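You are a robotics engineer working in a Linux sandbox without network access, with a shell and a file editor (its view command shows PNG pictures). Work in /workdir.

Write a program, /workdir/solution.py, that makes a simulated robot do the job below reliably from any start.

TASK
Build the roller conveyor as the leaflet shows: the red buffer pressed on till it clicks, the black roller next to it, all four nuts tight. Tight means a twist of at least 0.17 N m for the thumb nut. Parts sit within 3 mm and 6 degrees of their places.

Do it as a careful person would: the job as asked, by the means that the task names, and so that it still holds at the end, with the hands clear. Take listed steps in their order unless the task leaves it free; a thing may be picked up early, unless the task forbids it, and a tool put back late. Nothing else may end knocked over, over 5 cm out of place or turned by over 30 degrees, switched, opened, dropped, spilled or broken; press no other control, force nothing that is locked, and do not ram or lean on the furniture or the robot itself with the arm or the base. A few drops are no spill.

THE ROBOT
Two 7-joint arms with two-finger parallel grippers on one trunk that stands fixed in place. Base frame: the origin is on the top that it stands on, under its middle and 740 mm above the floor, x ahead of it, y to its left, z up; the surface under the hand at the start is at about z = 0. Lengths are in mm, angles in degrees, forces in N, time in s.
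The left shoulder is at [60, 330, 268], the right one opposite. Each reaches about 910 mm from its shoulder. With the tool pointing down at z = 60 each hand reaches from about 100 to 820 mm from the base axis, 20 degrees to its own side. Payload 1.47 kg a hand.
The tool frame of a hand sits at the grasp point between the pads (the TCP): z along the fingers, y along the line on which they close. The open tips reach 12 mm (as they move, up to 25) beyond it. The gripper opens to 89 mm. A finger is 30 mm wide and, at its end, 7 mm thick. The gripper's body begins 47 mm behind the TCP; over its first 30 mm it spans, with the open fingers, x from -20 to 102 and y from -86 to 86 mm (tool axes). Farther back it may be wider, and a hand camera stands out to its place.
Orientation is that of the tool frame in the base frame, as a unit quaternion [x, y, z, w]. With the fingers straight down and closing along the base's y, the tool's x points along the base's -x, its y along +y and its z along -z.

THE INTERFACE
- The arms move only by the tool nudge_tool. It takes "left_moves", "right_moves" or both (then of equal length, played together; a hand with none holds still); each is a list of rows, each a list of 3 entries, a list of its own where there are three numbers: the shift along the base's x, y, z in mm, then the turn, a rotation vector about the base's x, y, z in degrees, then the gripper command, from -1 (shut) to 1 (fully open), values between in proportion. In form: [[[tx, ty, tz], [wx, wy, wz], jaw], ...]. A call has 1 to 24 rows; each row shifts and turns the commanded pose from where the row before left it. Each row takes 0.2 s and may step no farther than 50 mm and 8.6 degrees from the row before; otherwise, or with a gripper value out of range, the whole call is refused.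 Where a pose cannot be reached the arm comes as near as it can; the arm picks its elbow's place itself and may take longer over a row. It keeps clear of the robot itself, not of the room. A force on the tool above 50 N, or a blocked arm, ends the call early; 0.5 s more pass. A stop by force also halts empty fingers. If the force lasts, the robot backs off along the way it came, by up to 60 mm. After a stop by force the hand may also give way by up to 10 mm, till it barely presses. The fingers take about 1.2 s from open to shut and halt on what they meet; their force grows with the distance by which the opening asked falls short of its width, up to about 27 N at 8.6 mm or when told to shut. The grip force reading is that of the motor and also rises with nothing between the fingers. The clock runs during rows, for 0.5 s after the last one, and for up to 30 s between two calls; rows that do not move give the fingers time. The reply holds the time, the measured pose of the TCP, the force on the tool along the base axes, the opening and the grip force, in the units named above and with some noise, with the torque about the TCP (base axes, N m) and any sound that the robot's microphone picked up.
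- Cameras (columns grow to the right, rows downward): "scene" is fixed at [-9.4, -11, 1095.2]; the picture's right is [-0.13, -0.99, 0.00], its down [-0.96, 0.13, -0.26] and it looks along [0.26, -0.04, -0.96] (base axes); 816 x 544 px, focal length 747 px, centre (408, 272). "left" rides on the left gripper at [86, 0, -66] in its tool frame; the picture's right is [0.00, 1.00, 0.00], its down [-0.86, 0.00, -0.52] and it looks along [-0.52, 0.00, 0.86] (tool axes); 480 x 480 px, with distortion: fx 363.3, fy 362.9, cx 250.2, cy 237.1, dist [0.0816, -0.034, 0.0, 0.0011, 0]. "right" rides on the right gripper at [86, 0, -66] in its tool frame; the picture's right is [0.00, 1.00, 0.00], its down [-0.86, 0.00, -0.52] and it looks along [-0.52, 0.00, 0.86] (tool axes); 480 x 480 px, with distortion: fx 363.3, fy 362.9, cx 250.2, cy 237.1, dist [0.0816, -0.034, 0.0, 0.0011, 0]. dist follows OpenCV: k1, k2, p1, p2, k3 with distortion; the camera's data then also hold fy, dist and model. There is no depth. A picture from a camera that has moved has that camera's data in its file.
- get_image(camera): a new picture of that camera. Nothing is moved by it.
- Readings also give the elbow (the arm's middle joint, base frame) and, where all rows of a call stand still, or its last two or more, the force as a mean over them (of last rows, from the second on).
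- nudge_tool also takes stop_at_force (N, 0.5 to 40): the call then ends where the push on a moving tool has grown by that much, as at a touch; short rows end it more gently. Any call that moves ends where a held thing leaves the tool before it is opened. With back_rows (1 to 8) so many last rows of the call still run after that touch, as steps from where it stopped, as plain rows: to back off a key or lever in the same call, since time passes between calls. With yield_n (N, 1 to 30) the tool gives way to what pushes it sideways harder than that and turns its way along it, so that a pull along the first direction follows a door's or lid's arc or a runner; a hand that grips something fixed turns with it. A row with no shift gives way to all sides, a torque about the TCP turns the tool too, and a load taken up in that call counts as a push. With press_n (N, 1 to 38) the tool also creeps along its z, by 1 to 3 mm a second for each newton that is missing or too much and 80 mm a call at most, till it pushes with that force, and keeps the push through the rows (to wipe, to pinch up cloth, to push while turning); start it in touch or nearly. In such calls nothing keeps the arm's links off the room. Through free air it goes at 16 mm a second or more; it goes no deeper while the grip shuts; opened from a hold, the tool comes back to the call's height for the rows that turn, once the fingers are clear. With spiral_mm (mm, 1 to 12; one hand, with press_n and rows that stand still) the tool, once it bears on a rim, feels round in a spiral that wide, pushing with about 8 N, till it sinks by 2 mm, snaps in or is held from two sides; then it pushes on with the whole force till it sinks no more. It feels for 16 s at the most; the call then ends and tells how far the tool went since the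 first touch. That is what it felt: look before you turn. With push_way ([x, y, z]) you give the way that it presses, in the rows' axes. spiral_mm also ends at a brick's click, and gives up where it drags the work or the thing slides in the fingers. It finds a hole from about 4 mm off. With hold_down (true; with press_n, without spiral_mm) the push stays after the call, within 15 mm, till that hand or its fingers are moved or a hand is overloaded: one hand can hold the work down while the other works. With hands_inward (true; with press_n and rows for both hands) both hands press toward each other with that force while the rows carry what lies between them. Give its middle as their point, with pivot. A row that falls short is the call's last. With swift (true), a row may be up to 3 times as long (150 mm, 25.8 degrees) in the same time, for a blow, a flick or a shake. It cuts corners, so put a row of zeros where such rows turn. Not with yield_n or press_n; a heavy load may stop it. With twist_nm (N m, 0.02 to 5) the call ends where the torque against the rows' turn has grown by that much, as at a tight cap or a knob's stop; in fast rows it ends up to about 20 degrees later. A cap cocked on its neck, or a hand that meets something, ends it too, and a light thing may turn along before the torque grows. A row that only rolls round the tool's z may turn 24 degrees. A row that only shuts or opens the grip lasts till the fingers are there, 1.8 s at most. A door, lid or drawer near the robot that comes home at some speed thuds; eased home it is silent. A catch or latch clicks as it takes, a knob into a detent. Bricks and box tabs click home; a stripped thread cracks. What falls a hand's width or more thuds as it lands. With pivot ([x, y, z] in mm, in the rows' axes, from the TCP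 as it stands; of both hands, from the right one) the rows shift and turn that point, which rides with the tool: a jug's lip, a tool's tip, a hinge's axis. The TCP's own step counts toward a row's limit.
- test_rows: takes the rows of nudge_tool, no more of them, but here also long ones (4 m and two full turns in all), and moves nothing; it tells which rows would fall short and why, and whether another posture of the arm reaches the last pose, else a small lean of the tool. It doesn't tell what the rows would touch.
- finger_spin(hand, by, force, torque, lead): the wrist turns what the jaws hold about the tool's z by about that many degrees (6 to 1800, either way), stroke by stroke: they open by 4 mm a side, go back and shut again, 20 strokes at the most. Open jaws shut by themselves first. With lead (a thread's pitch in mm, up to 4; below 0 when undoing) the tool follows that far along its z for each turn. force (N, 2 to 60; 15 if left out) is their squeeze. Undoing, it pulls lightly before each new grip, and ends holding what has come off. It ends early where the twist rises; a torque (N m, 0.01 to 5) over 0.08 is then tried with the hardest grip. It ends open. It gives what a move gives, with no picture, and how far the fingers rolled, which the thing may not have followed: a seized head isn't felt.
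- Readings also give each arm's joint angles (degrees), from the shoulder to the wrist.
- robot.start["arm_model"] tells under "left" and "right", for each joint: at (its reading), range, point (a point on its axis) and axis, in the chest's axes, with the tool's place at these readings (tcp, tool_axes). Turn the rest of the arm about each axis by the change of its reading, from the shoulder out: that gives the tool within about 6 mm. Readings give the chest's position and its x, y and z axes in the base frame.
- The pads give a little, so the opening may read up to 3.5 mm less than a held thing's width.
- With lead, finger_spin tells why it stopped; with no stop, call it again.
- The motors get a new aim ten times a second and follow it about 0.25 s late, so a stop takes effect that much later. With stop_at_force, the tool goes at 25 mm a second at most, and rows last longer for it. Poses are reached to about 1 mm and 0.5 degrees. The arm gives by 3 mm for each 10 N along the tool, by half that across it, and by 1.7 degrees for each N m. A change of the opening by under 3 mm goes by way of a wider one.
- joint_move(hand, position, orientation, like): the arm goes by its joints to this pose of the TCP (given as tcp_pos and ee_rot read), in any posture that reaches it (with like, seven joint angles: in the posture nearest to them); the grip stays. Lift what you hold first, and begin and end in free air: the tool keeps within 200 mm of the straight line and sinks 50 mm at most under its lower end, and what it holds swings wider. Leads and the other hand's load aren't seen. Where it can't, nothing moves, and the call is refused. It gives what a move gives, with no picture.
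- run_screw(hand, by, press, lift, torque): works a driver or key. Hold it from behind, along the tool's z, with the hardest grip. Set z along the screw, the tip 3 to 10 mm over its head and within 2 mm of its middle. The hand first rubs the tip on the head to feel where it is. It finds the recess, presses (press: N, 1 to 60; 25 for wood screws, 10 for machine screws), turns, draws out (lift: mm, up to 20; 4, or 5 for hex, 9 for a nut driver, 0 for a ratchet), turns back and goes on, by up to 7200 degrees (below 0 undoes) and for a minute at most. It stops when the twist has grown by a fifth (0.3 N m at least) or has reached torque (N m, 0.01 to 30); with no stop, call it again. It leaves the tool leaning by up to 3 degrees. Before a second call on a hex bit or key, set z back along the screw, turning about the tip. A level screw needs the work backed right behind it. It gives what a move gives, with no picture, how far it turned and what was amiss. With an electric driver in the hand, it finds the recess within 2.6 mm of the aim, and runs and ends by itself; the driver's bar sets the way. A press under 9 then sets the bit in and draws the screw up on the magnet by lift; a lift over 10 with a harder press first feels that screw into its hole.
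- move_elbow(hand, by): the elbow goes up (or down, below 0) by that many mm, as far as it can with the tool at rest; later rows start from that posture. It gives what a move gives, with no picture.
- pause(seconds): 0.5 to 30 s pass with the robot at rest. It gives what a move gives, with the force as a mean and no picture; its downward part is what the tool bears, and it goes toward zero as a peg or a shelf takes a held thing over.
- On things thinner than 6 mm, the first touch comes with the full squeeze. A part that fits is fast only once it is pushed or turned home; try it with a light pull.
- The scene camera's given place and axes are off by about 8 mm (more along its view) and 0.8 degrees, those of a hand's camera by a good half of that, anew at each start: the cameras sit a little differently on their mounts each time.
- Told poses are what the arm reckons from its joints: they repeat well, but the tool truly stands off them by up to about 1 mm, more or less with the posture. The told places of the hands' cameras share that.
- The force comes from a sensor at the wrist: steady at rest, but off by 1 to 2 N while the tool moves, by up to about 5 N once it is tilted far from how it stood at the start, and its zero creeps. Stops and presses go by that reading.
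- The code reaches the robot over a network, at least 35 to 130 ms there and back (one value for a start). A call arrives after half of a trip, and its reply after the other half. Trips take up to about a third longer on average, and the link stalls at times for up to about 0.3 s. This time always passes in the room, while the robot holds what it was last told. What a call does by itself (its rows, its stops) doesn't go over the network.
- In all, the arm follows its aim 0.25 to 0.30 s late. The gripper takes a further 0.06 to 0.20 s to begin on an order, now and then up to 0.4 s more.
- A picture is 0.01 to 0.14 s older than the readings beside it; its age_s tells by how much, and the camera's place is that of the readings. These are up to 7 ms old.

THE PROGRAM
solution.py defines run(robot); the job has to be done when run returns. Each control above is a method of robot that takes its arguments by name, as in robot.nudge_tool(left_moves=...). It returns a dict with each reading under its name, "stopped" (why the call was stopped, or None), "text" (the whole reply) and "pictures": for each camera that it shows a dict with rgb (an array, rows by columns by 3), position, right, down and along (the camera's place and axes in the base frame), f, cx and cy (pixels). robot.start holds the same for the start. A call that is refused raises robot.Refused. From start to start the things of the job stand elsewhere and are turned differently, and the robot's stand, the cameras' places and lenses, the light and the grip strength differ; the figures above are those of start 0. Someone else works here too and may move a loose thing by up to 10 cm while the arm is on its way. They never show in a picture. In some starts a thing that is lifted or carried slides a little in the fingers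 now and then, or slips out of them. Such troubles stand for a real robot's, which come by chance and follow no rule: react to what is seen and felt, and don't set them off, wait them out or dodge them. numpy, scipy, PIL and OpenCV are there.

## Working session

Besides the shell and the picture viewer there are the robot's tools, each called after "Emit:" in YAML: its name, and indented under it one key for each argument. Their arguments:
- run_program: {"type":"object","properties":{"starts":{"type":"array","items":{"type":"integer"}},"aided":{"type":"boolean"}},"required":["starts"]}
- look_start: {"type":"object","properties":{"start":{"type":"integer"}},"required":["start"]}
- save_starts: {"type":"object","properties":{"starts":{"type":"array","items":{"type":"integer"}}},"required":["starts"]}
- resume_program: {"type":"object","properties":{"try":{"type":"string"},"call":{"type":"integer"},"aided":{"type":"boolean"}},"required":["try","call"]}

Start 0 reads:
clock: 0.0
left_tcp_pos: [365.0, 142.7, 370.1]
left_ee_rot: [-0.001, 1.0, 0.001, 0.0]
left_contact_force: [0.0, 0.0, 0.0]
left_moment: [0.0, 0.0, 0.0]
left_opening: 88.8
left_finger_force: 0.1
left_joint angles: [60.3, -24.8, -21.8, 115.6, -9.0, 87.8, -139.2]
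left_elbow: [38.0, 408.0, 554.0]
right_tcp_pos: [417.7, -199.9, 315.1]
right_ee_rot: [0.001, 1.0, 0.0, 0.0]
right_contact_force: [0.0, 0.0, 0.0]
right_moment: [0.0, 0.0, 0.0]
right_opening: 88.8
right_finger_force: 0.1
right_joint angles: [80.8, -31.6, -47.2, 120.9, -22.9, 82.4, -138.7]
right_elbow: [78.1, -458.0, 536.1]
chest position: [0.1, 0.0, 268.0]
chest axes: [[1.0, 0.0, 0.0], [0.0, 1.0, 0.0], [0.0, 0.0, 1.0]]
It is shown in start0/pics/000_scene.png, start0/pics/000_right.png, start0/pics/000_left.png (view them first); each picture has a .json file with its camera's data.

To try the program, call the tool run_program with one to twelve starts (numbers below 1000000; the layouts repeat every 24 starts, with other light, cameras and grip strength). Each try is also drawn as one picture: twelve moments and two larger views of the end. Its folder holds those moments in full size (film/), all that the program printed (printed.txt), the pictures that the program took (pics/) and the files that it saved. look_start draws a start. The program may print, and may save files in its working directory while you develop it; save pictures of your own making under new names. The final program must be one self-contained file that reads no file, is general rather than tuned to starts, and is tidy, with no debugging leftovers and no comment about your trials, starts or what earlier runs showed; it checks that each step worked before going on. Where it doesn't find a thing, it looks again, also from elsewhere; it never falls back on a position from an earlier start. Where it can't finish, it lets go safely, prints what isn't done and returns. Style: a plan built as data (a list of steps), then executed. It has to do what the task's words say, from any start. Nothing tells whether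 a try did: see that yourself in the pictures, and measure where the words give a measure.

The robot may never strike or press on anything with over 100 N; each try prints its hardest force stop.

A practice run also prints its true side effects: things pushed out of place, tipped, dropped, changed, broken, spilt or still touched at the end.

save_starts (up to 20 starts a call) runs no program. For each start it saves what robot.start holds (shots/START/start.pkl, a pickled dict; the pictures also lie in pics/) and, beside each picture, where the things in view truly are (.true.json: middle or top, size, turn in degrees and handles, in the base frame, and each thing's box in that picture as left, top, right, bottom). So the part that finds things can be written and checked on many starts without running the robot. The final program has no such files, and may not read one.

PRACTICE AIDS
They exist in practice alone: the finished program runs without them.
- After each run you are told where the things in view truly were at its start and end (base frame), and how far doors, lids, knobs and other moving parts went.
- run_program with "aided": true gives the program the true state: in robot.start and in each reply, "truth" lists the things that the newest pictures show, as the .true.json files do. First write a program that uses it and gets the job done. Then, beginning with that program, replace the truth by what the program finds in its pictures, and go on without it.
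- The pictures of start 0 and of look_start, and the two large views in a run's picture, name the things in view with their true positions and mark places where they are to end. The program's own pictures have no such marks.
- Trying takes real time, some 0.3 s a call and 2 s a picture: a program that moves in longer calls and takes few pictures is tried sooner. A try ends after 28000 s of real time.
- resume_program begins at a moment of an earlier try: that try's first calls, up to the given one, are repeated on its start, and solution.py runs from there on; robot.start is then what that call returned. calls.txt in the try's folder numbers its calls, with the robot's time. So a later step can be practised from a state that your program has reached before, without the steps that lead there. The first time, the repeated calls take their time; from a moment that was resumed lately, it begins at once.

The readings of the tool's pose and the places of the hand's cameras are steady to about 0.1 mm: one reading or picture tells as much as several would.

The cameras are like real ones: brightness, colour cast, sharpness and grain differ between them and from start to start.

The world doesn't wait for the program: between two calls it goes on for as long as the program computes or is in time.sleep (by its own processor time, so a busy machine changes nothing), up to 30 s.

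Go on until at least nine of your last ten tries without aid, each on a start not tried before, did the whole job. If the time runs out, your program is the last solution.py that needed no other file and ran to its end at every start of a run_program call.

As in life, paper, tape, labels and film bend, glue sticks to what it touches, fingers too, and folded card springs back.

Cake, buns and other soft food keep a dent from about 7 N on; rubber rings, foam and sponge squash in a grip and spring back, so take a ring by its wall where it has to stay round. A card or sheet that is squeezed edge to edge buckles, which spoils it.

```bash
cd /workdir; ls -laR . | head -50; cat start0/pics/*.json; nproc; free -g; python3 -V
```

```text
.:
total 16
drwxr-xr-x  4 agent agent 4096 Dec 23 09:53 .
drwxr-xr-x 22 root  root  4096 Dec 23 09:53 ..
drwxr-xr-x  2 agent agent 4096 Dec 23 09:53 pics
drwxr-xr-x  3 agent agent 4096 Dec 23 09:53 start0

./pics:
total 8
drwxr-xr-x 2 agent agent 4096 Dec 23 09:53 .
drwxr-xr-x 4 agent agent 4096 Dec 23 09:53 ..

./start0:
total 12
drwxr-xr-x 3 agent agent 4096 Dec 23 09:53 .
drwxr-xr-x 4 agent agent 4096 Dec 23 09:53 ..
drwxr-xr-x 2 agent agent 4096 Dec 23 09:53 pics

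./start0/pics:
total 1292
drwxr-xr-x 2 agent agent   4096 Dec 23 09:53 .
drwxr-xr-x 3 agent agent   4096 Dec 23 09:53 ..
-rw-r--r-- 1 agent agent    267 Jan  1  1970 000_left.json
-rw-r--r-- 1 agent agent 355468 Jan  1  1970 000_left.png
-rw-r--r-- 1 agent agent    265 Jan  1  1970 000_right.json
-rw-r--r-- 1 agent agent 338717 Jan  1  1970 000_right.png
-rw-r--r-- 1 agent agent    195 Jan  1  1970 000_scene.json
-rw-r--r-- 1 agent agent 603823 Jan  1  1970 000_scene.png
{"position": [278.7, 141.9, 436.1], "right": [-0.0007, 1.0, 0.0022], "down": [0.8559, -0.0006, 0.5172], "along": [0.5172, 0.0023, -0.8559], "f": 363.3, "cx": 250.2, "cy": 237.1, "fy": 362.9, "dist": [0.0816, -0.034, 0.0, 0.0011, 0], "model": "radial", "age_s": 0.041}{"position": [330.5, -200.2, 381.2], "right": [0.0023, 1.0, -0.0], "down": [0.8552, -0.002, 0.5183], "along": [0.5183, -0.0011, -0.8552], "f": 363.3, "cx": 250.2, "cy": 237.1, "fy": 362.9, "dist": [0.0816, -0.034, 0.0, 0.0011, 0], "model": "radial", "age_s": 0.042}{"position": [-9.4, -11.0, 1095.2], "right": [-0.1326, -0.9912, 0.0], "down": [-0.9561, 0.1279, -0.2638], "along": [0.2615, -0.035, -0.9646], "f": 747.3, "cx": 408.0, "cy": 272.0, "age_s": 0.028}2
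               total        used        free      shared  buff/cache   available
Mem:               3           0           3           0           0           3
Swap:              0           0           0
Python 3.13.15
```

View /workdir/start0/pics/000_scene.png

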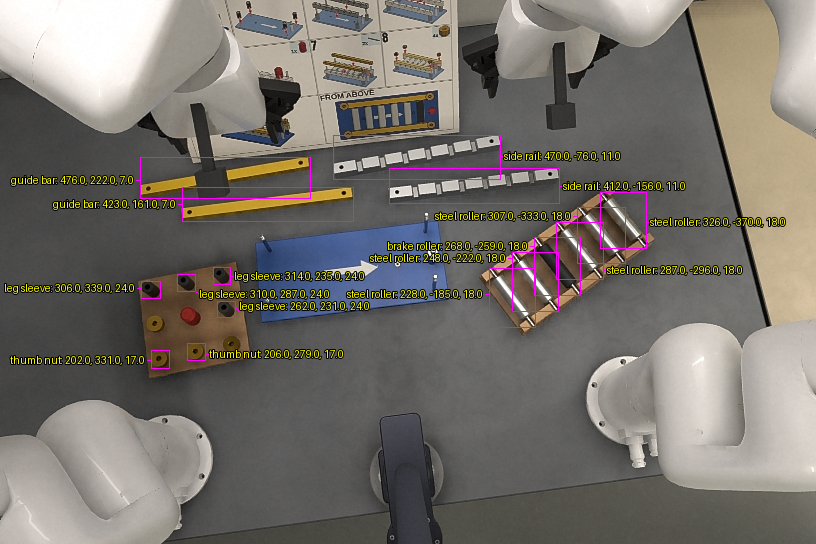

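View /workdir/start0/pics/000_right.png

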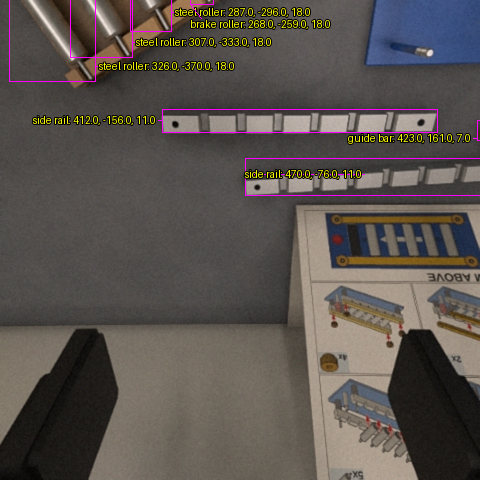

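View /workdir/start0/pics/000_left.png

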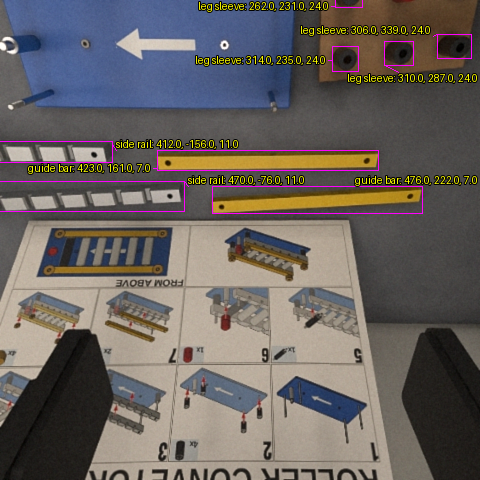

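Emit:
save_starts:
  starts: [0,1,2,3,4,5,6,7,8,9,10,11]

```text
shots/0: start.pkl, pics/000_scene.true.json, pics/000_right.true.json, pics/000_left.true.json
shots/1: start.pkl, pics/000_scene.true.json, pics/000_right.true.json, pics/000_left.true.json
shots/2: start.pkl, pics/000_scene.true.json, pics/000_right.true.json, pics/000_left.true.json
shots/3: start.pkl, pics/000_scene.true.json, pics/000_right.true.json, pics/000_left.true.json
shots/4: start.pkl, pics/000_scene.true.json, pics/000_right.true.json, pics/000_left.true.json
shots/5: start.pkl, pics/000_scene.true.json, pics/000_right.true.json, pics/000_left.true.json
shots/6: start.pkl, pics/000_scene.true.json, pics/000_right.true.json, pics/000_left.true.json
shots/7: start.pkl, pics/000_scene.true.json, pics/000_right.true.json, pics/000_left.true.json
shots/8: start.pkl, pics/000_scene.true.json, pics/000_right.true.json, pics/000_left.true.json
shots/9: start.pkl, pics/000_scene.true.json, pics/000_right.true.json, pics/000_left.true.json
shots/10: start.pkl, pics/000_scene.true.json, pics/000_right.true.json, pics/000_left.true.json
shots/11: start.pkl, pics/000_scene.true.json, pics/000_right.true.json, pics/000_left.true.json
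```

```bash
cd /workdir; ls -R shots/0; cat shots/0/pics/000_scene.true.json; echo; python3 -c "
import pickle
d=pickle.load(open('shots/0/start.pkl','rb'))
for k,v in d.items():
    if k=='pictures':
        for c,p in v.items(): print(c,{a:(b if a!='rgb' else b.shape) for a,b in p.items()})
    else: print(k,':',v)
"
```

```text
shots/0:
pics
start.pkl

shots/0/pics:
000_left.json
000_left.png
000_left.true.json
000_right.json
000_right.png
000_right.true.json
000_scene.json
000_scene.png
000_scene.true.json
{"time_s": 0.0, "things": [{"name": "leg sleeve", "centre": [262.0, 231.0, 24.0], "size": [18.0, 18.0, 30.0], "yaw": -86.0, "tilt": 0, "foot_top_z": [9.0, 39.0], "box": [217, 301, 235, 317]}, {"name": "leg sleeve", "centre": [306.0, 339.0, 24.0], "size": [18.0, 18.0, 30.0], "yaw": -86.0, "tilt": 0, "foot_top_z": [9.0, 39.0], "box": [141, 281, 160, 298]}, {"name": "leg sleeve", "centre": [310.0, 287.0, 24.0], "size": [18.0, 18.0, 30.0], "yaw": -86.0, "tilt": 0, "foot_top_z": [9.0, 39.0], "box": [177, 274, 195, 291]}, {"name": "leg sleeve", "centre": [314.0, 235.0, 24.0], "size": [18.0, 18.0, 30.0], "yaw": -86.0, "tilt": 0, "foot_top_z": [9.0, 39.0], "box": [213, 267, 230, 284]}, {"name": "side rail", "centre": [412.0, -156.0, 11.0], "size": [260.0, 16.0, 22.0], "yaw": -90.0, "tilt": 0, "foot_top_z": [0.0, 22.0], "box": [389, 168, 559, 203]}, {"name": "guide bar", "centre": [423.0, 161.0, 7.0], "size": [260.0, 16.0, 14.0], "yaw": -90.0, "tilt": 0, "foot_top_z": [0.0, 14.0], "box": [182, 187, 353, 221]}, {"name": "side rail", "centre": [470.0, -76.0, 11.0], "size": [260.0, 16.0, 22.0], "yaw": -87.0, "tilt": 0, "foot_top_z": [0.0, 22.0], "box": [333, 135, 500, 179]}, {"name": "guide bar", "centre": [476.0, 222.0, 7.0], "size": [260.0, 16.0, 14.0], "yaw": -87.0, "tilt":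 0, "foot_top_z": [0.0, 14.0], "box": [140, 157, 310, 198]}, {"name": "steel roller", "centre": [228.0, -185.0, 18.0], "size": [19.0, 106.0, 19.0], "yaw": -62.0, "tilt": 0, "foot_top_z": [8.0, 28.0], "box": [489, 268, 535, 327]}, {"name": "steel roller", "centre": [248.0, -222.0, 18.0], "size": [19.0, 106.0, 19.0], "yaw": -62.0, "tilt": 0, "foot_top_z": [8.0, 28.0], "box": [512, 252, 558, 311]}, {"name": "steel roller", "centre": [287.0, -296.0, 18.0], "size": [19.0, 106.0, 19.0], "yaw": -62.0, "tilt": 0, "foot_top_z": [8.0, 28.0], "box": [556, 222, 603, 279]}, {"name": "steel roller", "centre": [307.0, -333.0, 18.0], "size": [19.0, 106.0, 19.0], "yaw": -62.0, "tilt": 0, "foot_top_z": [8.0, 28.0], "box": [577, 207, 625, 263]}, {"name": "steel roller", "centre": [326.0, -370.0, 18.0], "size": [19.0, 106.0, 19.0], "yaw": -62.0, "tilt": 0, "foot_top_z": [8.0, 28.0], "box": [600, 192, 646, 248]}, {"name": "brake roller", "centre": [268.0, -259.0, 18.0], "size": [19.0, 106.0, 19.0], "yaw": -62.0, "tilt": 0, "foot_top_z": [8.0, 28.0], "box": [534, 237, 580, 295]}, {"name": "thumb nut", "centre": [202.0, 331.0, 17.0], "size": [24.0, 24.0, 16.0], "yaw": -86.0, "tilt": 0, "foot_top_z": [9.0, 25.0], "box": [151, 350, 169, 368]}, {"name": "thumb nut", "centre": [206.0, 279.0, 17.0], "size": [24.0, 24.0, 16.0], "yaw": -86.0, "tilt": 0, "foot_top_z": [9.0, 25.0], "box": [187, 343, 205, 360]}]}
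stopped : None
text : clock: 0.0
left_tcp_pos: [365.0, 142.7, 370.1]
left_ee_rot: [-0.001, 1.0, 0.001, 0.0]
left_contact_force: [0.0, 0.0, 0.0]
left_moment: [0.0, 0.0, 0.0]
left_opening: 88.8
left_finger_force: 0.1
left_joint angles: [60.3, -24.8, -21.8, 115.6, -9.0, 87.8, -139.2]
left_elbow: [38.0, 408.0, 554.0]
right_tcp_pos: [417.7, -199.9, 315.1]
right_ee_rot: [0.001, 1.0, 0.0, 0.0]
right_contact_force: [0.0, 0.0, 0.0]
right_moment: [0.0, 0.0, 0.0]
right_opening: 88.8
right_finger_force: 0.1
right_joint angles: [80.8, -31.6, -47.2, 120.9, -22.9, 82.4, -138.7]
right_elbow: [78.1, -458.0, 536.1]
chest position: [0.1, 0.0, 268.0]
chest axes: [[1.0, 0.0, 0.0], [0.0, 1.0, 0.0], [0.0, 0.0, 1.0]]
clock : 0.0
left_tcp_pos : [365.0, 142.7, 370.1]
left_ee_rot : [-0.001, 1.0, 0.001, 0.0]
left_contact_force : [0.0, 0.0, 0.0]
left_moment : [0.0, 0.0, 0.0]
left_opening : 88.8
left_finger_force : 0.1
left_joint angles : [60.3, -24.8, -21.8, 115.6, -9.0, 87.8, -139.2]
left_elbow : [38.0, 408.0, 554.0]
right_tcp_pos : [417.7, -199.9, 315.1]
right_ee_rot : [0.001, 1.0, 0.0, 0.0]
right_contact_force : [0.0, 0.0, 0.0]
right_moment : [0.0, 0.0, 0.0]
right_opening : 88.8
right_finger_force : 0.1
right_joint angles : [80.8, -31.6, -47.2, 120.9, -22.9, 82.4, -138.7]
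right_elbow : [78.1, -458.0, 536.1]
chest position : [0.1, 0.0, 268.0]
chest axes : [[1.0, 0.0, 0.0], [0.0, 1.0, 0.0], [0.0, 0.0, 1.0]]
scene {'position': array([  -9.4,  -11. , 1095.2]), 'right': array([-0.1326, -0.9912,  0.    ]), 'down': array([-0.9561,  0.1279, -0.2638]), 'along': array([ 0.2615, -0.035 , -0.9646]), 'f': 747.3, 'cx': 408.0, 'cy': 272.0, 'age_s': 0.028, 'rgb': (544, 816, 3)}
right {'position': array([ 330.5, -200.2,  381.2]), 'right': array([ 0.0023,  1.    , -0.    ]), 'down': array([ 0.8552, -0.002 ,  0.5183]), 'along': array([ 0.5183, -0.0011, -0.8552]), 'f': 363.3, 'cx': 250.2, 'cy': 237.1, 'fy': 362.9, 'dist': array([ 0.0816, -0.034 ,  0.    ,  0.0011,  0.    ]), 'model': 'radial', 'age_s': 0.042, 'rgb': (480, 480, 3)}
left {'position': array([278.7, 141.9, 436.1]), 'right': array([-7.0e-04,  1.0e+00,  2.2e-03]), 'down': array([ 8.559e-01, -6.000e-04,  5.172e-01]), 'along': array([ 0.5172,  0.0023, -0.8559]), 'f': 363.3, 'cx': 250.2, 'cy': 237.1, 'fy': 362.9, 'dist': array([ 0.0816, -0.034 ,  0.    ,  0.0011,  0.    ]), 'model': 'radial', 'age_s': 0.041, 'rgb': (480, 480, 3)}
arm_model : {'left': {'at': [60.31, -24.78, -21.77, 115.56, -9.02, 87.77, -139.16], 'range': [[-175.0, 175.0], [-116.0, 118.0], [-175.0, 175.0], [-3.0, 181.0], [-175.0, 175.0], [-95.0, 178.0], [-175.0, 175.0]], 'point': [[60.0, 330.0, 0.0], [60.0, 330.0, 0.0], [-0.8, 436.7, 266.1], [38.0, 407.9, 286.5], [307.5, 191.7, 349.1], [307.5, 191.7, 349.1], [365.1, 142.3, 251.9]], 'axis': [[0.0, 0.0, -1.0], [0.8687, 0.4954, 0.0], [0.2077, -0.3641, -0.9079], [0.6399, 0.7526, -0.1555], [-0.7571, 0.6521, 0.0406], [0.6526, 0.7577, 0.0012], [0.0005, -0.002, 1.0]], 'slides': [False, False, False, False, False, False, False], 'tcp': [365.0, 142.6, 102.2], 'tool_axes': [[-1.0, -0.0018, 0.0005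], [-0.0018, 1.0, 0.002], [-0.0005, 0.002, -1.0]]}, 'right': {'at': [80.75, -31.6, -47.24, 120.9, -22.87, 82.38, -138.66], 'range': [[-175.0, 175.0], [-116.0, 118.0], [-175.0, 175.0], [-3.0, 181.0], [-175.0, 175.0], [-95.0, 178.0], [-175.0, 175.0]], 'point': [[60.0, -330.0, 0.0], [60.0, -330.0, 0.0], [35.3, -481.5, 249.6], [78.3, -457.8, 268.3], [360.3, -250.1, 293.8], [360.3, -250.1, 293.8], [417.5, -200.0, 196.9]], 'axis': [[0.0, 0.0, 1.0], [-0.987, 0.1607, 0.0], [-0.0842, -0.5172, 0.8517], [-0.5696, 0.7263, 0.3847], [0.7448, 0.6541, -0.1321], [-0.6599, 0.7514, -0.0006], [0.0008, -0.0001, -1.0]], 'slides': [False, False, False, False, False, False, False], 'tcp': [417.6, -200.0, 47.1], 'tool_axes': [[-1.0, 0.0009, -0.0008], [0.0009, 1.0, -0.0001], [0.0008, -0.0001, -1.0]]}}
```

Emit:
save_starts:
  starts: [12,13,14,15,16,17,18,19,20,21,22,23]

```text
shots/12: start.pkl, pics/000_scene.true.json, pics/000_right.true.json, pics/000_left.true.json
shots/13: start.pkl, pics/000_scene.true.json, pics/000_right.true.json, pics/000_left.true.json
shots/14: start.pkl, pics/000_scene.true.json, pics/000_right.true.json, pics/000_left.true.json
shots/15: start.pkl, pics/000_scene.true.json, pics/000_right.true.json, pics/000_left.true.json
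shots/16: start.pkl, pics/000_scene.true.json, pics/000_right.true.json, pics/000_left.true.json
shots/17: start.pkl, pics/000_scene.true.json, pics/000_right.true.json, pics/000_left.true.json
shots/18: start.pkl, pics/000_scene.true.json, pics/000_right.true.json, pics/000_left.true.json
shots/19: start.pkl, pics/000_scene.true.json, pics/000_right.true.json, pics/000_left.true.json
shots/20: start.pkl, pics/000_scene.true.json, pics/000_right.true.json, pics/000_left.true.json
shots/21: start.pkl, pics/000_scene.true.json, pics/000_right.true.json, pics/000_left.true.json
shots/22: start.pkl, pics/000_scene.true.json, pics/000_right.true.json, pics/000_left.true.json
shots/23: start.pkl, pics/000_scene.true.json, pics/000_right.true.json, pics/000_left.true.json
```

```bash
cd /workdir; mkdir -p dev view; cat > dev/mont.py <<'E'
import pickle, numpy as np, cv2, sys
from PIL import Image
def load(s): return pickle.load(open(f'/workdir/shots/{s}/start.pkl','rb'))
if __name__=='__main__':
  for g in range(4):
    ims=[]
    for s in range(g*6,g*6+6):
        im=load(s)['pictures']['scene']['rgb'].copy()
        cv2.putText(im,str(s),(10,30),0,1,(255,0,0),2)
        ims.append(im)
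    M=np.vstack([np.hstack(ims[i*2:i*2+2]) for i in range(3)])
    Image.fromarray(M).save(f'/workdir/view/m{g}.png')
E
python3 dev/mont.py
```

```text
(no output)
```

View /workdir/view/m0.png

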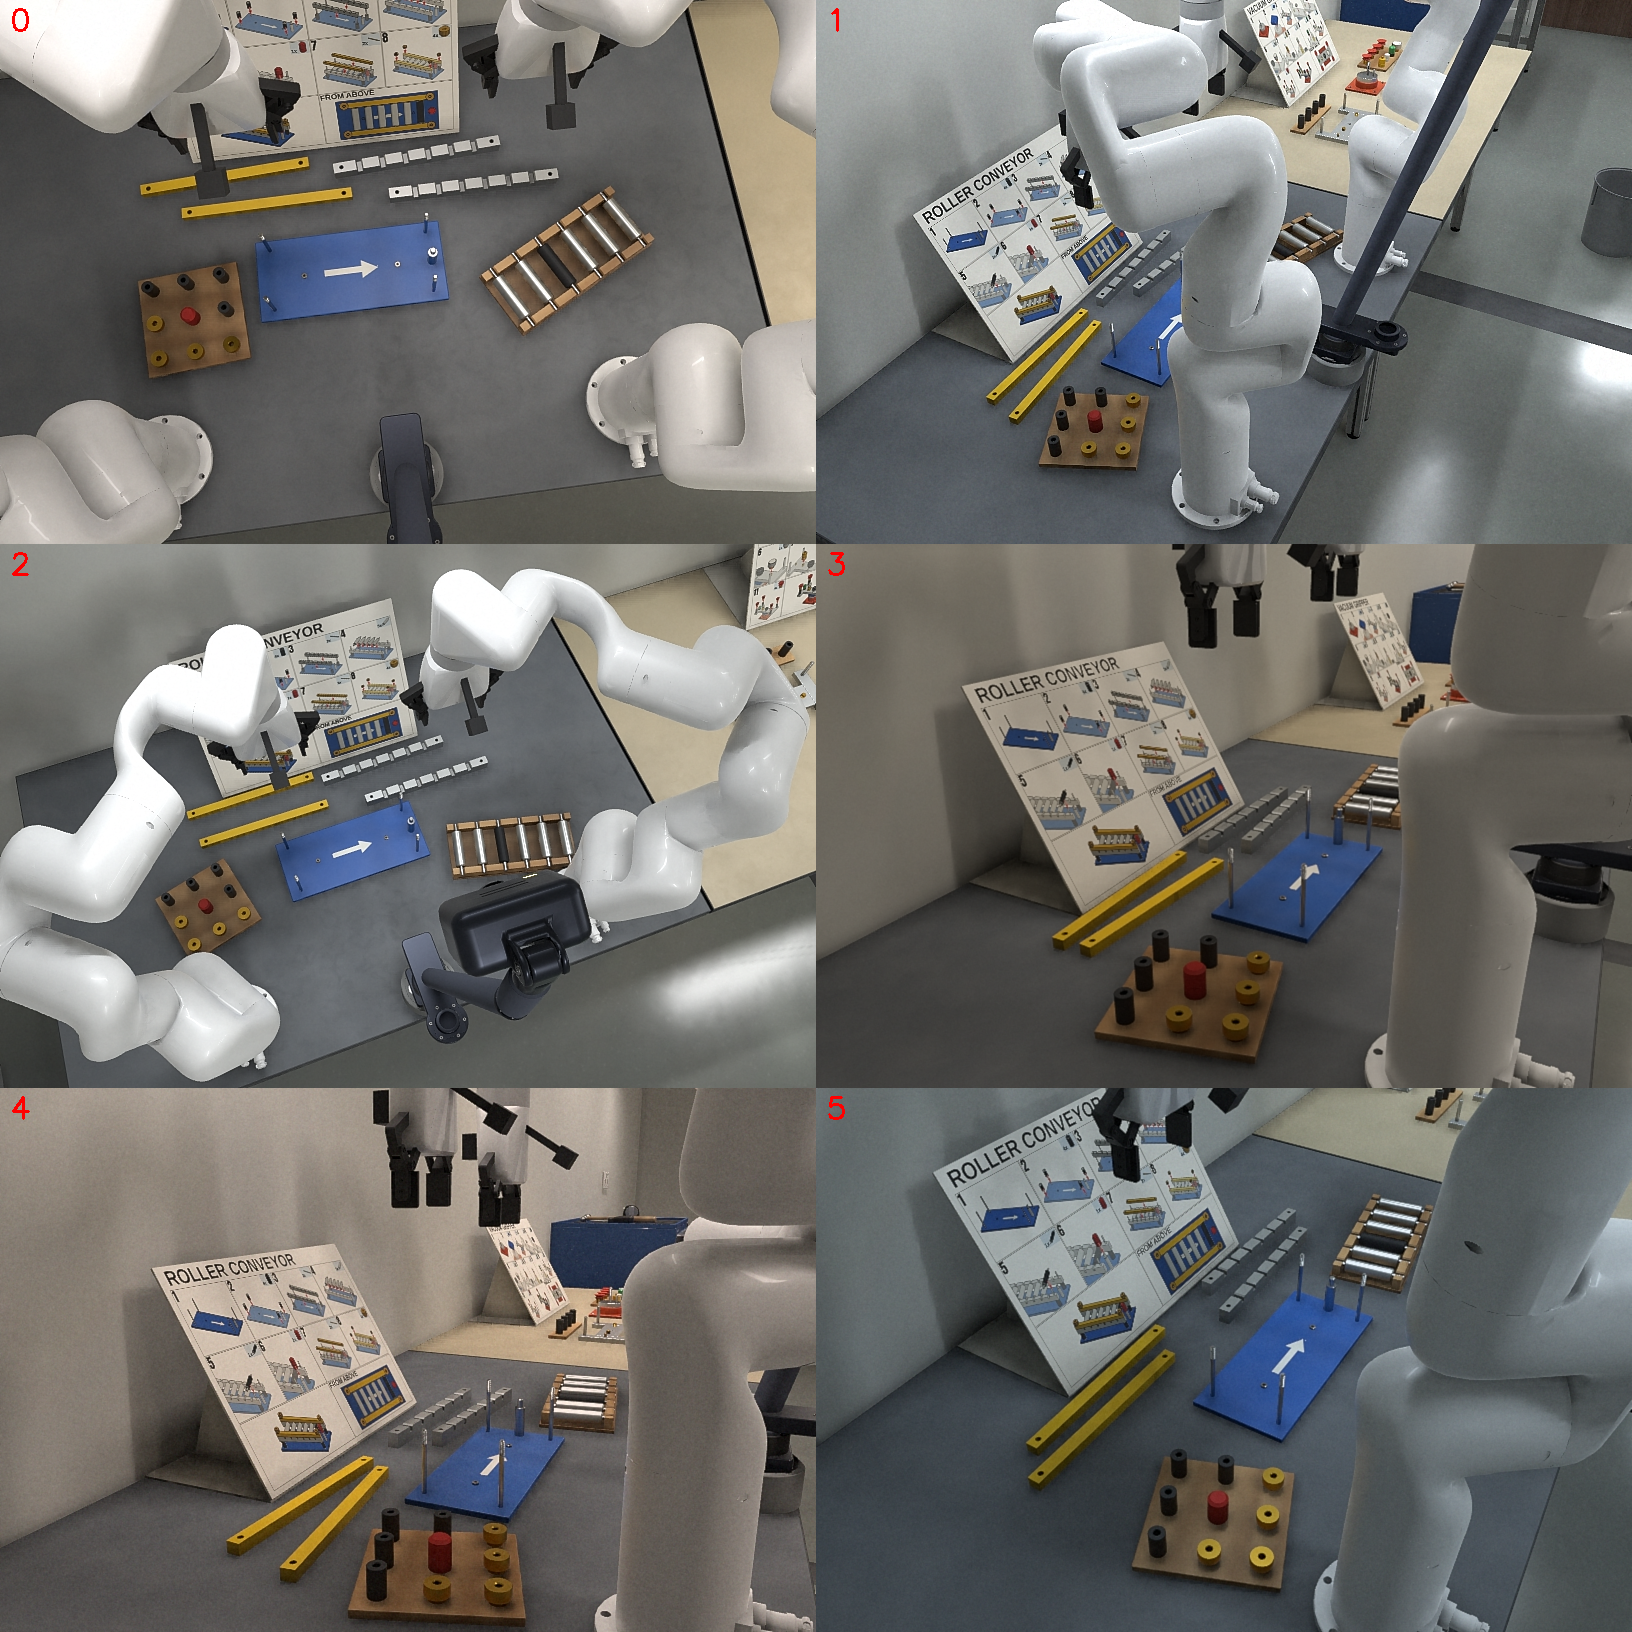

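View /workdir/view/m1.png

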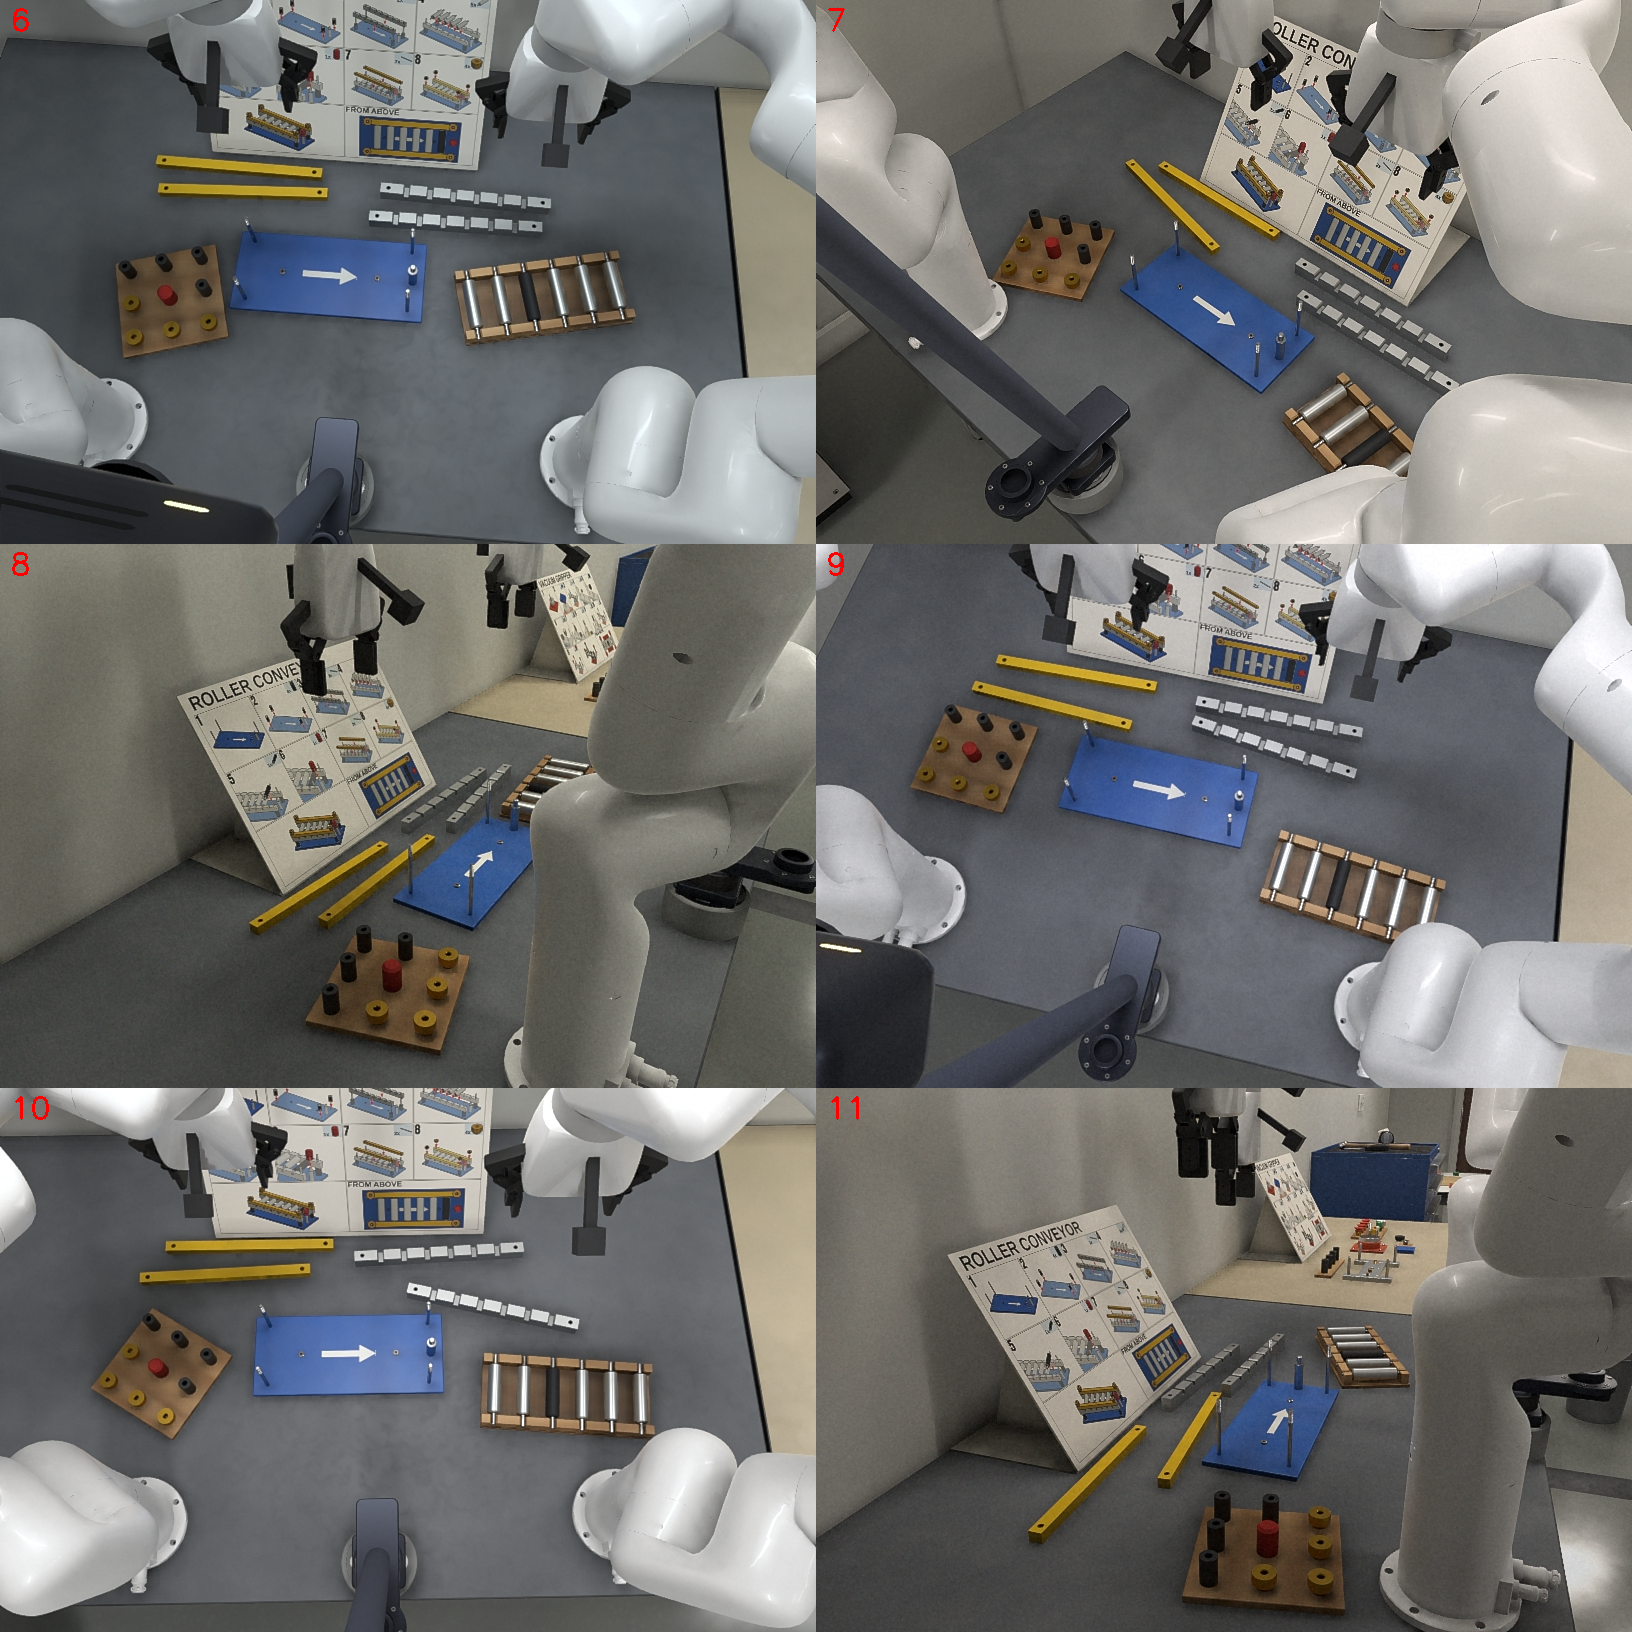

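View /workdir/view/m2.png

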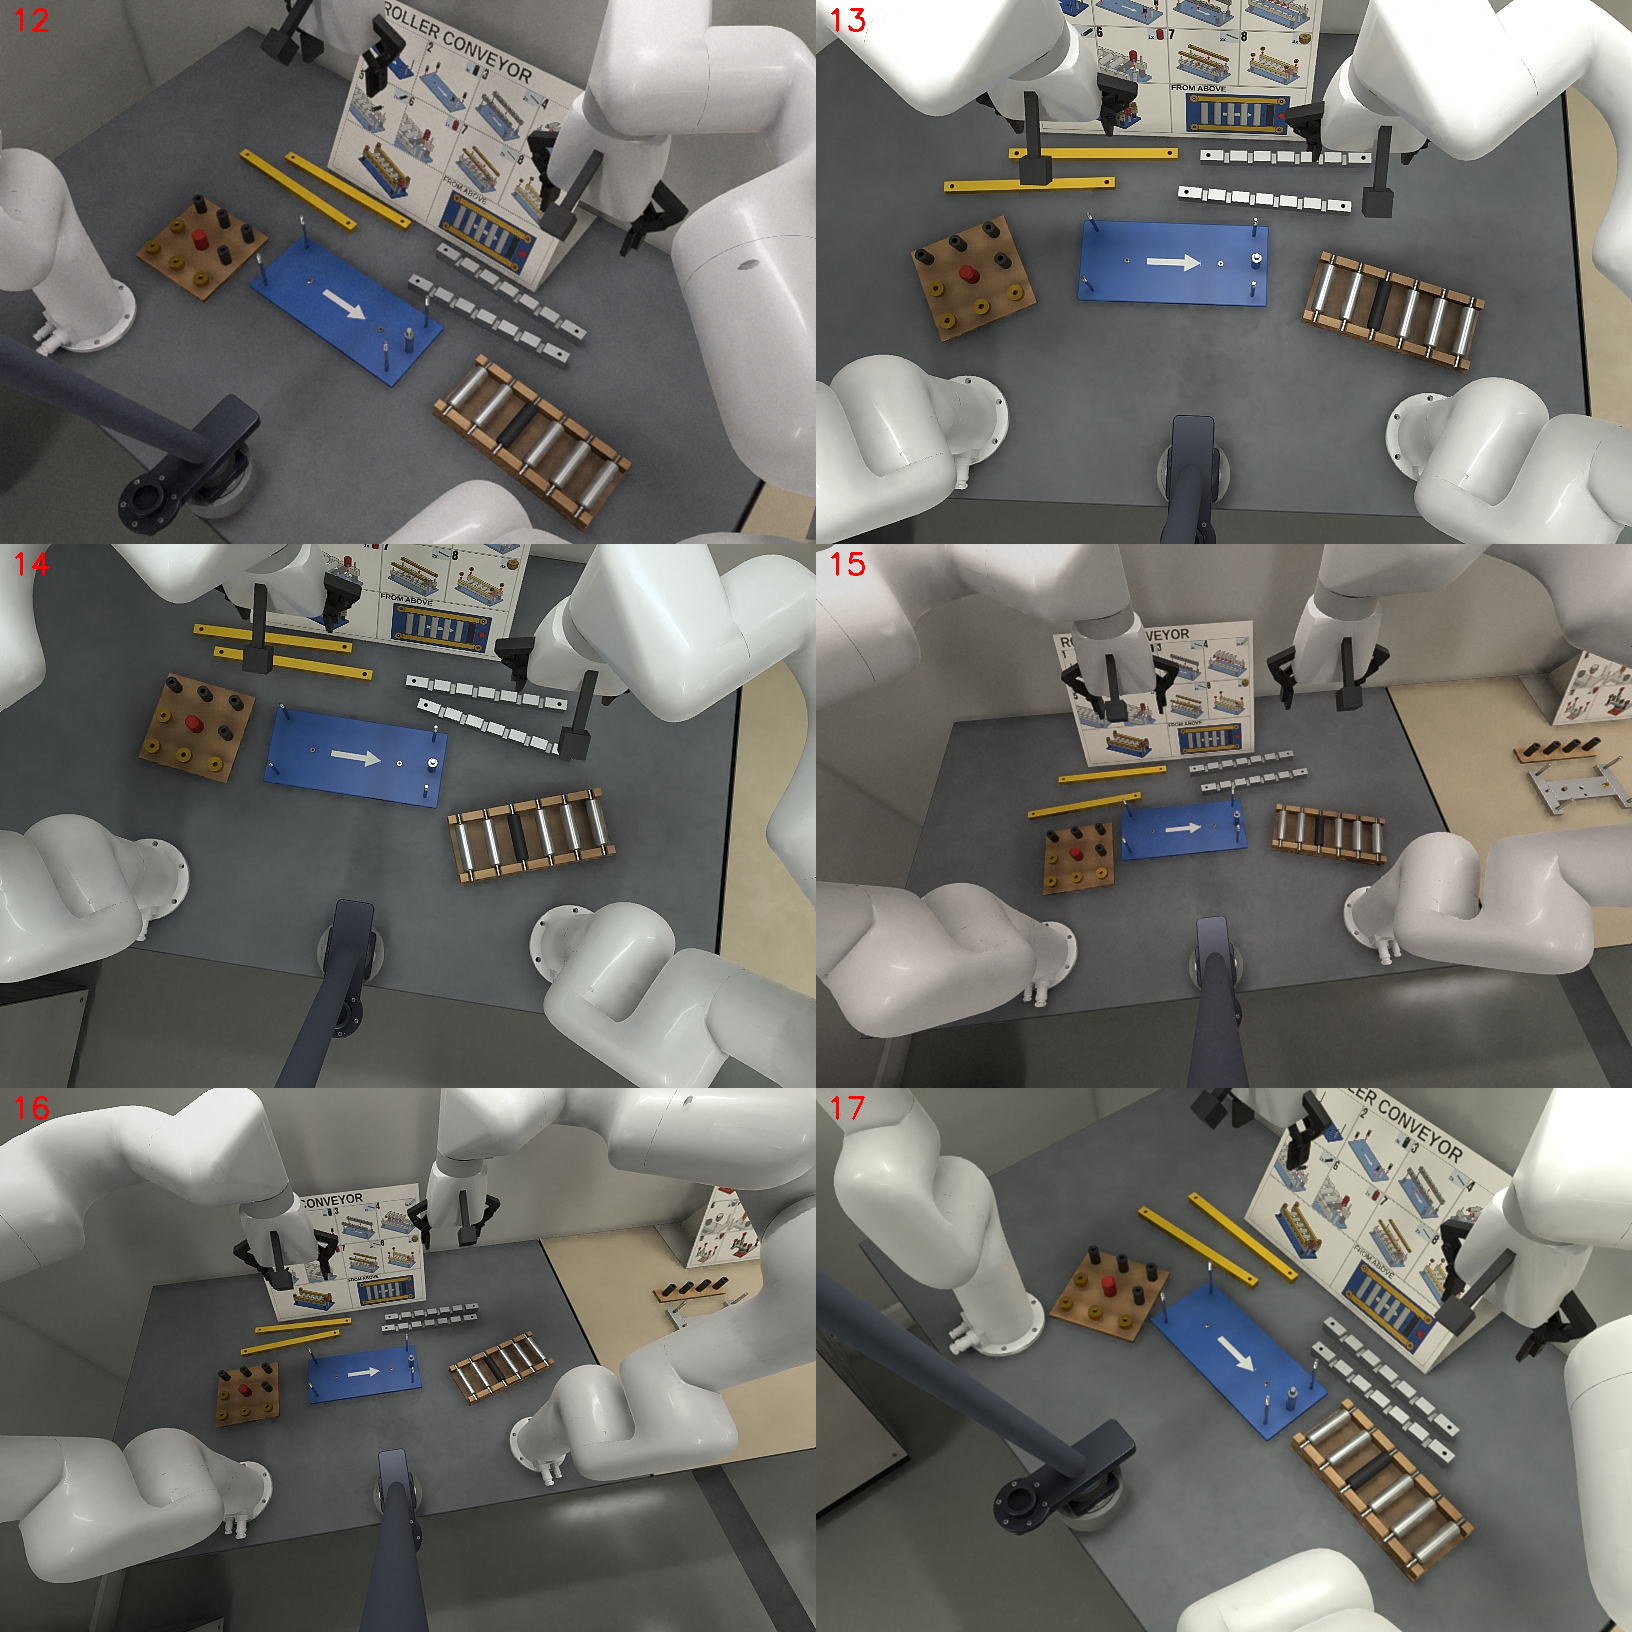

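```bash
cd /workdir; cat > dev/tr.py <<'E'
import json,pickle
from collections import defaultdict
import numpy as np
np.set_printoptions(suppress=True,linewidth=200)
allt=defaultdict(list)
for s in range(24):
    T={}
    for c in ['scene','left','right']:
        for t in json.load(open(f'shots/{s}/pics/000_{c}.true.json'))['things']:
            T[(t['name'],tuple(t['centre']))]=t
    d=pickle.load(open(f'shots/{s}/start.pkl','rb'))
    print(s,d['left_tcp_pos'],d['right_tcp_pos'],d['chest position'], [ (k[0][:6],k[1][:2],t['yaw']) for k,t in sorted(T.items()) if k[0] in('side rail','guide bar','brake roller')])
    for k,t in T.items(): allt[k[0]].append(list(t['centre'])+t['size']+[t['yaw']])
for k,v in allt.items():
    v=np.array(v);print(k,len(v),v.min(0),v.max(0))
E
python3 dev/tr.py
```

```text
0 [365.0, 142.7, 370.1] [417.7, -199.9, 315.1] [0.1, 0.0, 268.0] [('brake ', (268.0, -259.0), -62.0), ('guide ', (423.0, 161.0), -90.0), ('guide ', (476.0, 222.0), -87.0), ('side r', (412.0, -156.0), -90.0), ('side r', (470.0, -76.0), -87.0)]
1 [376.3, 107.4, 315.9] [349.9, -176.5, 361.0] [0.1, -0.0, 268.0] [('brake ', (223.0, -262.0), -111.0), ('guide ', (418.0, 231.0), -86.0), ('guide ', (469.0, 215.0), -90.0), ('side r', (397.0, -137.0), -97.0), ('side r', (461.0, -79.0), -89.0)]
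2 [368.1, 132.7, 333.5] [355.5, -164.7, 331.3] [-0.1, 0.1, 267.9] [('brake ', (207.0, -229.0), -104.0), ('guide ', (414.0, 191.0), -91.0), ('guide ', (482.0, 200.0), -90.0), ('side r', (390.0, -144.0), -90.0), ('side r', (465.0, -76.0), -89.0)]
3 [368.7, 131.7, 327.7] [355.5, -163.5, 352.2] [0.1, -0.1, 267.9] [('brake ', (301.0, -281.0), -86.0), ('guide ', (433.0, 189.0), -95.0), ('guide ', (480.0, 192.0), -90.0), ('side r', (418.0, -129.0), -87.0), ('side r', (462.0, -102.0), -92.0)]
4 [381.3, 89.5, 343.5] [361.2, -151.6, 312.7] [0.1, -0.1, 267.9] [('brake ', (248.0, -252.0), -83.0), ('guide ', (407.0, 250.0), -83.0), ('guide ', (462.0, 229.0), -94.0), ('side r', (388.0, -136.0), -95.0), ('side r', (447.0, -106.0), -94.0)]
5 [444.4, 128.5, 291.5] [416.3, -202.2, 292.6] [0.2, -0.0, 268.0] [('brake ', (298.0, -270.0), -82.0), ('guide ', (438.0, 255.0), -91.0), ('guide ', (477.0, 218.0), -90.0), ('side r', (420.0, -110.0), -89.0), ('side r', (470.0, -155.0), -92.0)]
6 [373.2, 117.6, 346.1] [407.2, -220.1, 273.5] [0.1, -0.1, 267.9] [('brake ', (287.0, -248.0), -77.0), ('guide ', (430.0, 194.0), -87.0), ('guide ', (471.0, 207.0), -91.0), ('side r', (399.0, -135.0), -90.0), ('side r', (444.0, -147.0), -92.0)]
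7 [382.4, 85.6, 354.3] [361.3, -152.9, 374.9] [0.1, -0.0, 268.0] [('brake ', (258.0, -253.0), -102.0), ('guide ', (422.0, 251.0), -102.0), ('guide ', (482.0, 200.0), -90.0), ('side r', (407.0, -165.0), -88.0), ('side r', (456.0, -125.0), -88.0)]
8 [418.4, 197.5, 313.4] [361.2, -150.7, 329.9] [-0.1, 0.1, 268.1] [('brake ', (299.0, -223.0), -86.0), ('guide ', (406.0, 149.0), -92.0), ('guide ', (465.0, 205.0), -96.0), ('side r', (400.0, -154.0), -86.0), ('side r', (448.0, -115.0), -92.0)]
9 [374.9, 112.9, 334.3] [418.6, -196.5, 273.7] [0.0, 0.1, 268.1] [('brake ', (214.0, -242.0), -95.0), ('guide ', (399.0, 244.0), -92.0), ('guide ', (464.0, 224.0), -88.0), ('side r', (405.0, -108.0), -97.0), ('side r', (457.0, -105.0), -89.0)]
10 [429.5, 172.3, 294.2] [335.5, -201.3, 382.7] [0.1, 0.1, 268.0] [('brake ', (233.0, -251.0), -95.0), ('guide ', (435.0, 235.0), -88.0), ('guide ', (482.0, 200.0), -90.0), ('side r', (369.0, -171.0), -104.0), ('side r', (461.0, -94.0), -88.0)]
11 [356.6, 161.9, 369.4] [433.7, -161.5, 292.9] [-0.2, 0.1, 267.9] [('brake ', (227.0, -230.0), -68.0), ('guide ', (400.0, 120.0), -84.0), ('guide ', (472.0, 261.0), -89.0), ('side r', (395.0, -156.0), -94.0), ('side r', (459.0, -77.0), -95.0)]
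12 [382.5, 84.3, 382.3] [392.6, -244.4, 343.3] [0.2, -0.1, 268.2] [('brake ', (295.0, -265.0), -93.0), ('guide ', (426.0, 259.0), -92.0), ('guide ', (477.0, 192.0), -89.0), ('side r', (409.0, -137.0), -84.0), ('side r', (470.0, -136.0), -90.0)]
13 [365.1, 140.6, 358.4] [350.1, -175.9, 345.3] [0.0, 0.1, 267.9] [('brake ', (245.0, -258.0), -106.0), ('guide ', (415.0, 271.0), -86.0), ('guide ', (470.0, 178.0), -88.0), ('side r', (402.0, -87.0), -93.0), ('side r', (471.0, -118.0), -89.0)]
14 [375.2, 113.1, 356.8] [335.3, -202.7, 368.9] [0.1, 0.2, 267.9] [('brake ', (213.0, -226.0), -70.0), ('guide ', (439.0, 172.0), -90.0), ('guide ', (476.0, 212.0), -88.0), ('side r', (380.0, -168.0), -100.0), ('side r', (437.0, -145.0), -90.0)]
15 [379.7, 95.8, 320.1] [337.0, -199.2, 351.3] [-0.0, -0.2, 268.1] [('brake ', (256.0, -258.0), -106.0), ('guide ', (387.0, 270.0), -84.0), ('guide ', (468.0, 208.0), -89.0), ('side r', (407.0, -135.0), -85.0), ('side r', (465.0, -111.0), -85.0)]
16 [371.9, 122.5, 307.3] [427.9, -176.6, 298.7] [-0.1, -0.1, 268.0] [('brake ', (256.0, -282.0), -73.0), ('guide ', (422.0, 228.0), -85.0), ('guide ', (471.0, 194.0), -92.0), ('side r', (418.0, -146.0), -90.0), ('side r', (454.0, -160.0), -90.0)]
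17 [382.5, 85.0, 358.3] [391.3, -247.1, 332.5] [-0.0, 0.0, 267.9] [('brake ', (312.0, -223.0), -93.0), ('guide ', (392.0, 256.0), -80.0), ('guide ', (466.0, 225.0), -87.0), ('side r', (406.0, -156.0), -88.0), ('side r', (447.0, -133.0), -90.0)]
18 [432.6, 164.1, 274.0] [368.4, -133.3, 308.6] [0.2, -0.1, 267.9] [('brake ', (242.0, -233.0), -113.0), ('guide ', (405.0, 268.0), -87.0), ('guide ', (464.0, 208.0), -89.0), ('side r', (416.0, -83.0), -87.0), ('side r', (460.0, -76.0), -90.0)]
19 [361.8, 150.0, 365.9] [415.0, -204.3, 306.6] [0.1, 0.0, 267.9] [('brake ', (220.0, -239.0), -87.0), ('guide ', (419.0, 206.0), -90.0), ('guide ', (464.0, 194.0), -91.0), ('side r', (391.0, -114.0), -98.0), ('side r', (462.0, -151.0), -91.0)]
20 [367.4, 137.2, 378.6] [402.0, -228.7, 307.4] [0.0, -0.2, 268.1] [('brake ', (220.0, -246.0), -101.0), ('guide ', (405.0, 248.0), -89.0), ('guide ', (474.0, 224.0), -94.0), ('side r', (398.0, -118.0), -96.0), ('side r', (448.0, -91.0), -91.0)]
21 [420.9, 192.1, 297.1] [359.2, -155.9, 369.3] [0.0, -0.0, 267.8] [('brake ', (295.0, -275.0), -91.0), ('guide ', (447.0, 165.0), -89.0), ('guide ', (482.0, 200.0), -90.0), ('side r', (406.0, -94.0), -92.0), ('side r', (463.0, -110.0), -88.0)]
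22 [375.4, 113.0, 309.8] [394.4, -241.6, 308.9] [0.0, 0.1, 268.1] [('brake ', (270.0, -271.0), -77.0), ('guide ', (414.0, 249.0), -83.0), ('guide ', (472.0, 199.0), -88.0), ('side r', (400.0, -143.0), -94.0), ('side r', (467.0, -114.0), -87.0)]
23 [417.2, 200.1, 311.6] [367.1, -136.3, 338.9] [-0.2, -0.1, 268.1] [('brake ', (256.0, -236.0), -65.0), ('guide ', (426.0, 177.0), -88.0), ('guide ', (469.0, 263.0), -91.0), ('side r', (419.0, -133.0), -89.0), ('side r', (469.0, -106.0), -90.0)]
leg sleeve 96 [ 217.  221.   24.   18.   18.   30. -122.] [385. 411.  24.  18.  18.  30. -61.]
side rail 48 [ 369. -171.   11.  260.   16.   22. -104.] [471. -76.  11. 260.  16.  22. -84.]
guide bar 48 [ 387.  120.    7.  260.   16.   14. -102.] [482. 271.   7. 260.  16.  14. -80.]
steel roller 120 [ 176. -407.   18.   19.  106.   19. -113.] [ 326. -139.   18.   19.  106.   19.  -62.]
brake roller 24 [ 207. -282.   18.   19.  106.   19. -113.] [ 312. -223.   18.   19.  106.   19.  -62.]
thumb nut 48 [ 151.  242.   17.   24.   24.   16. -122.] [277. 391.  17.  24.  24.  16. -61.]
```

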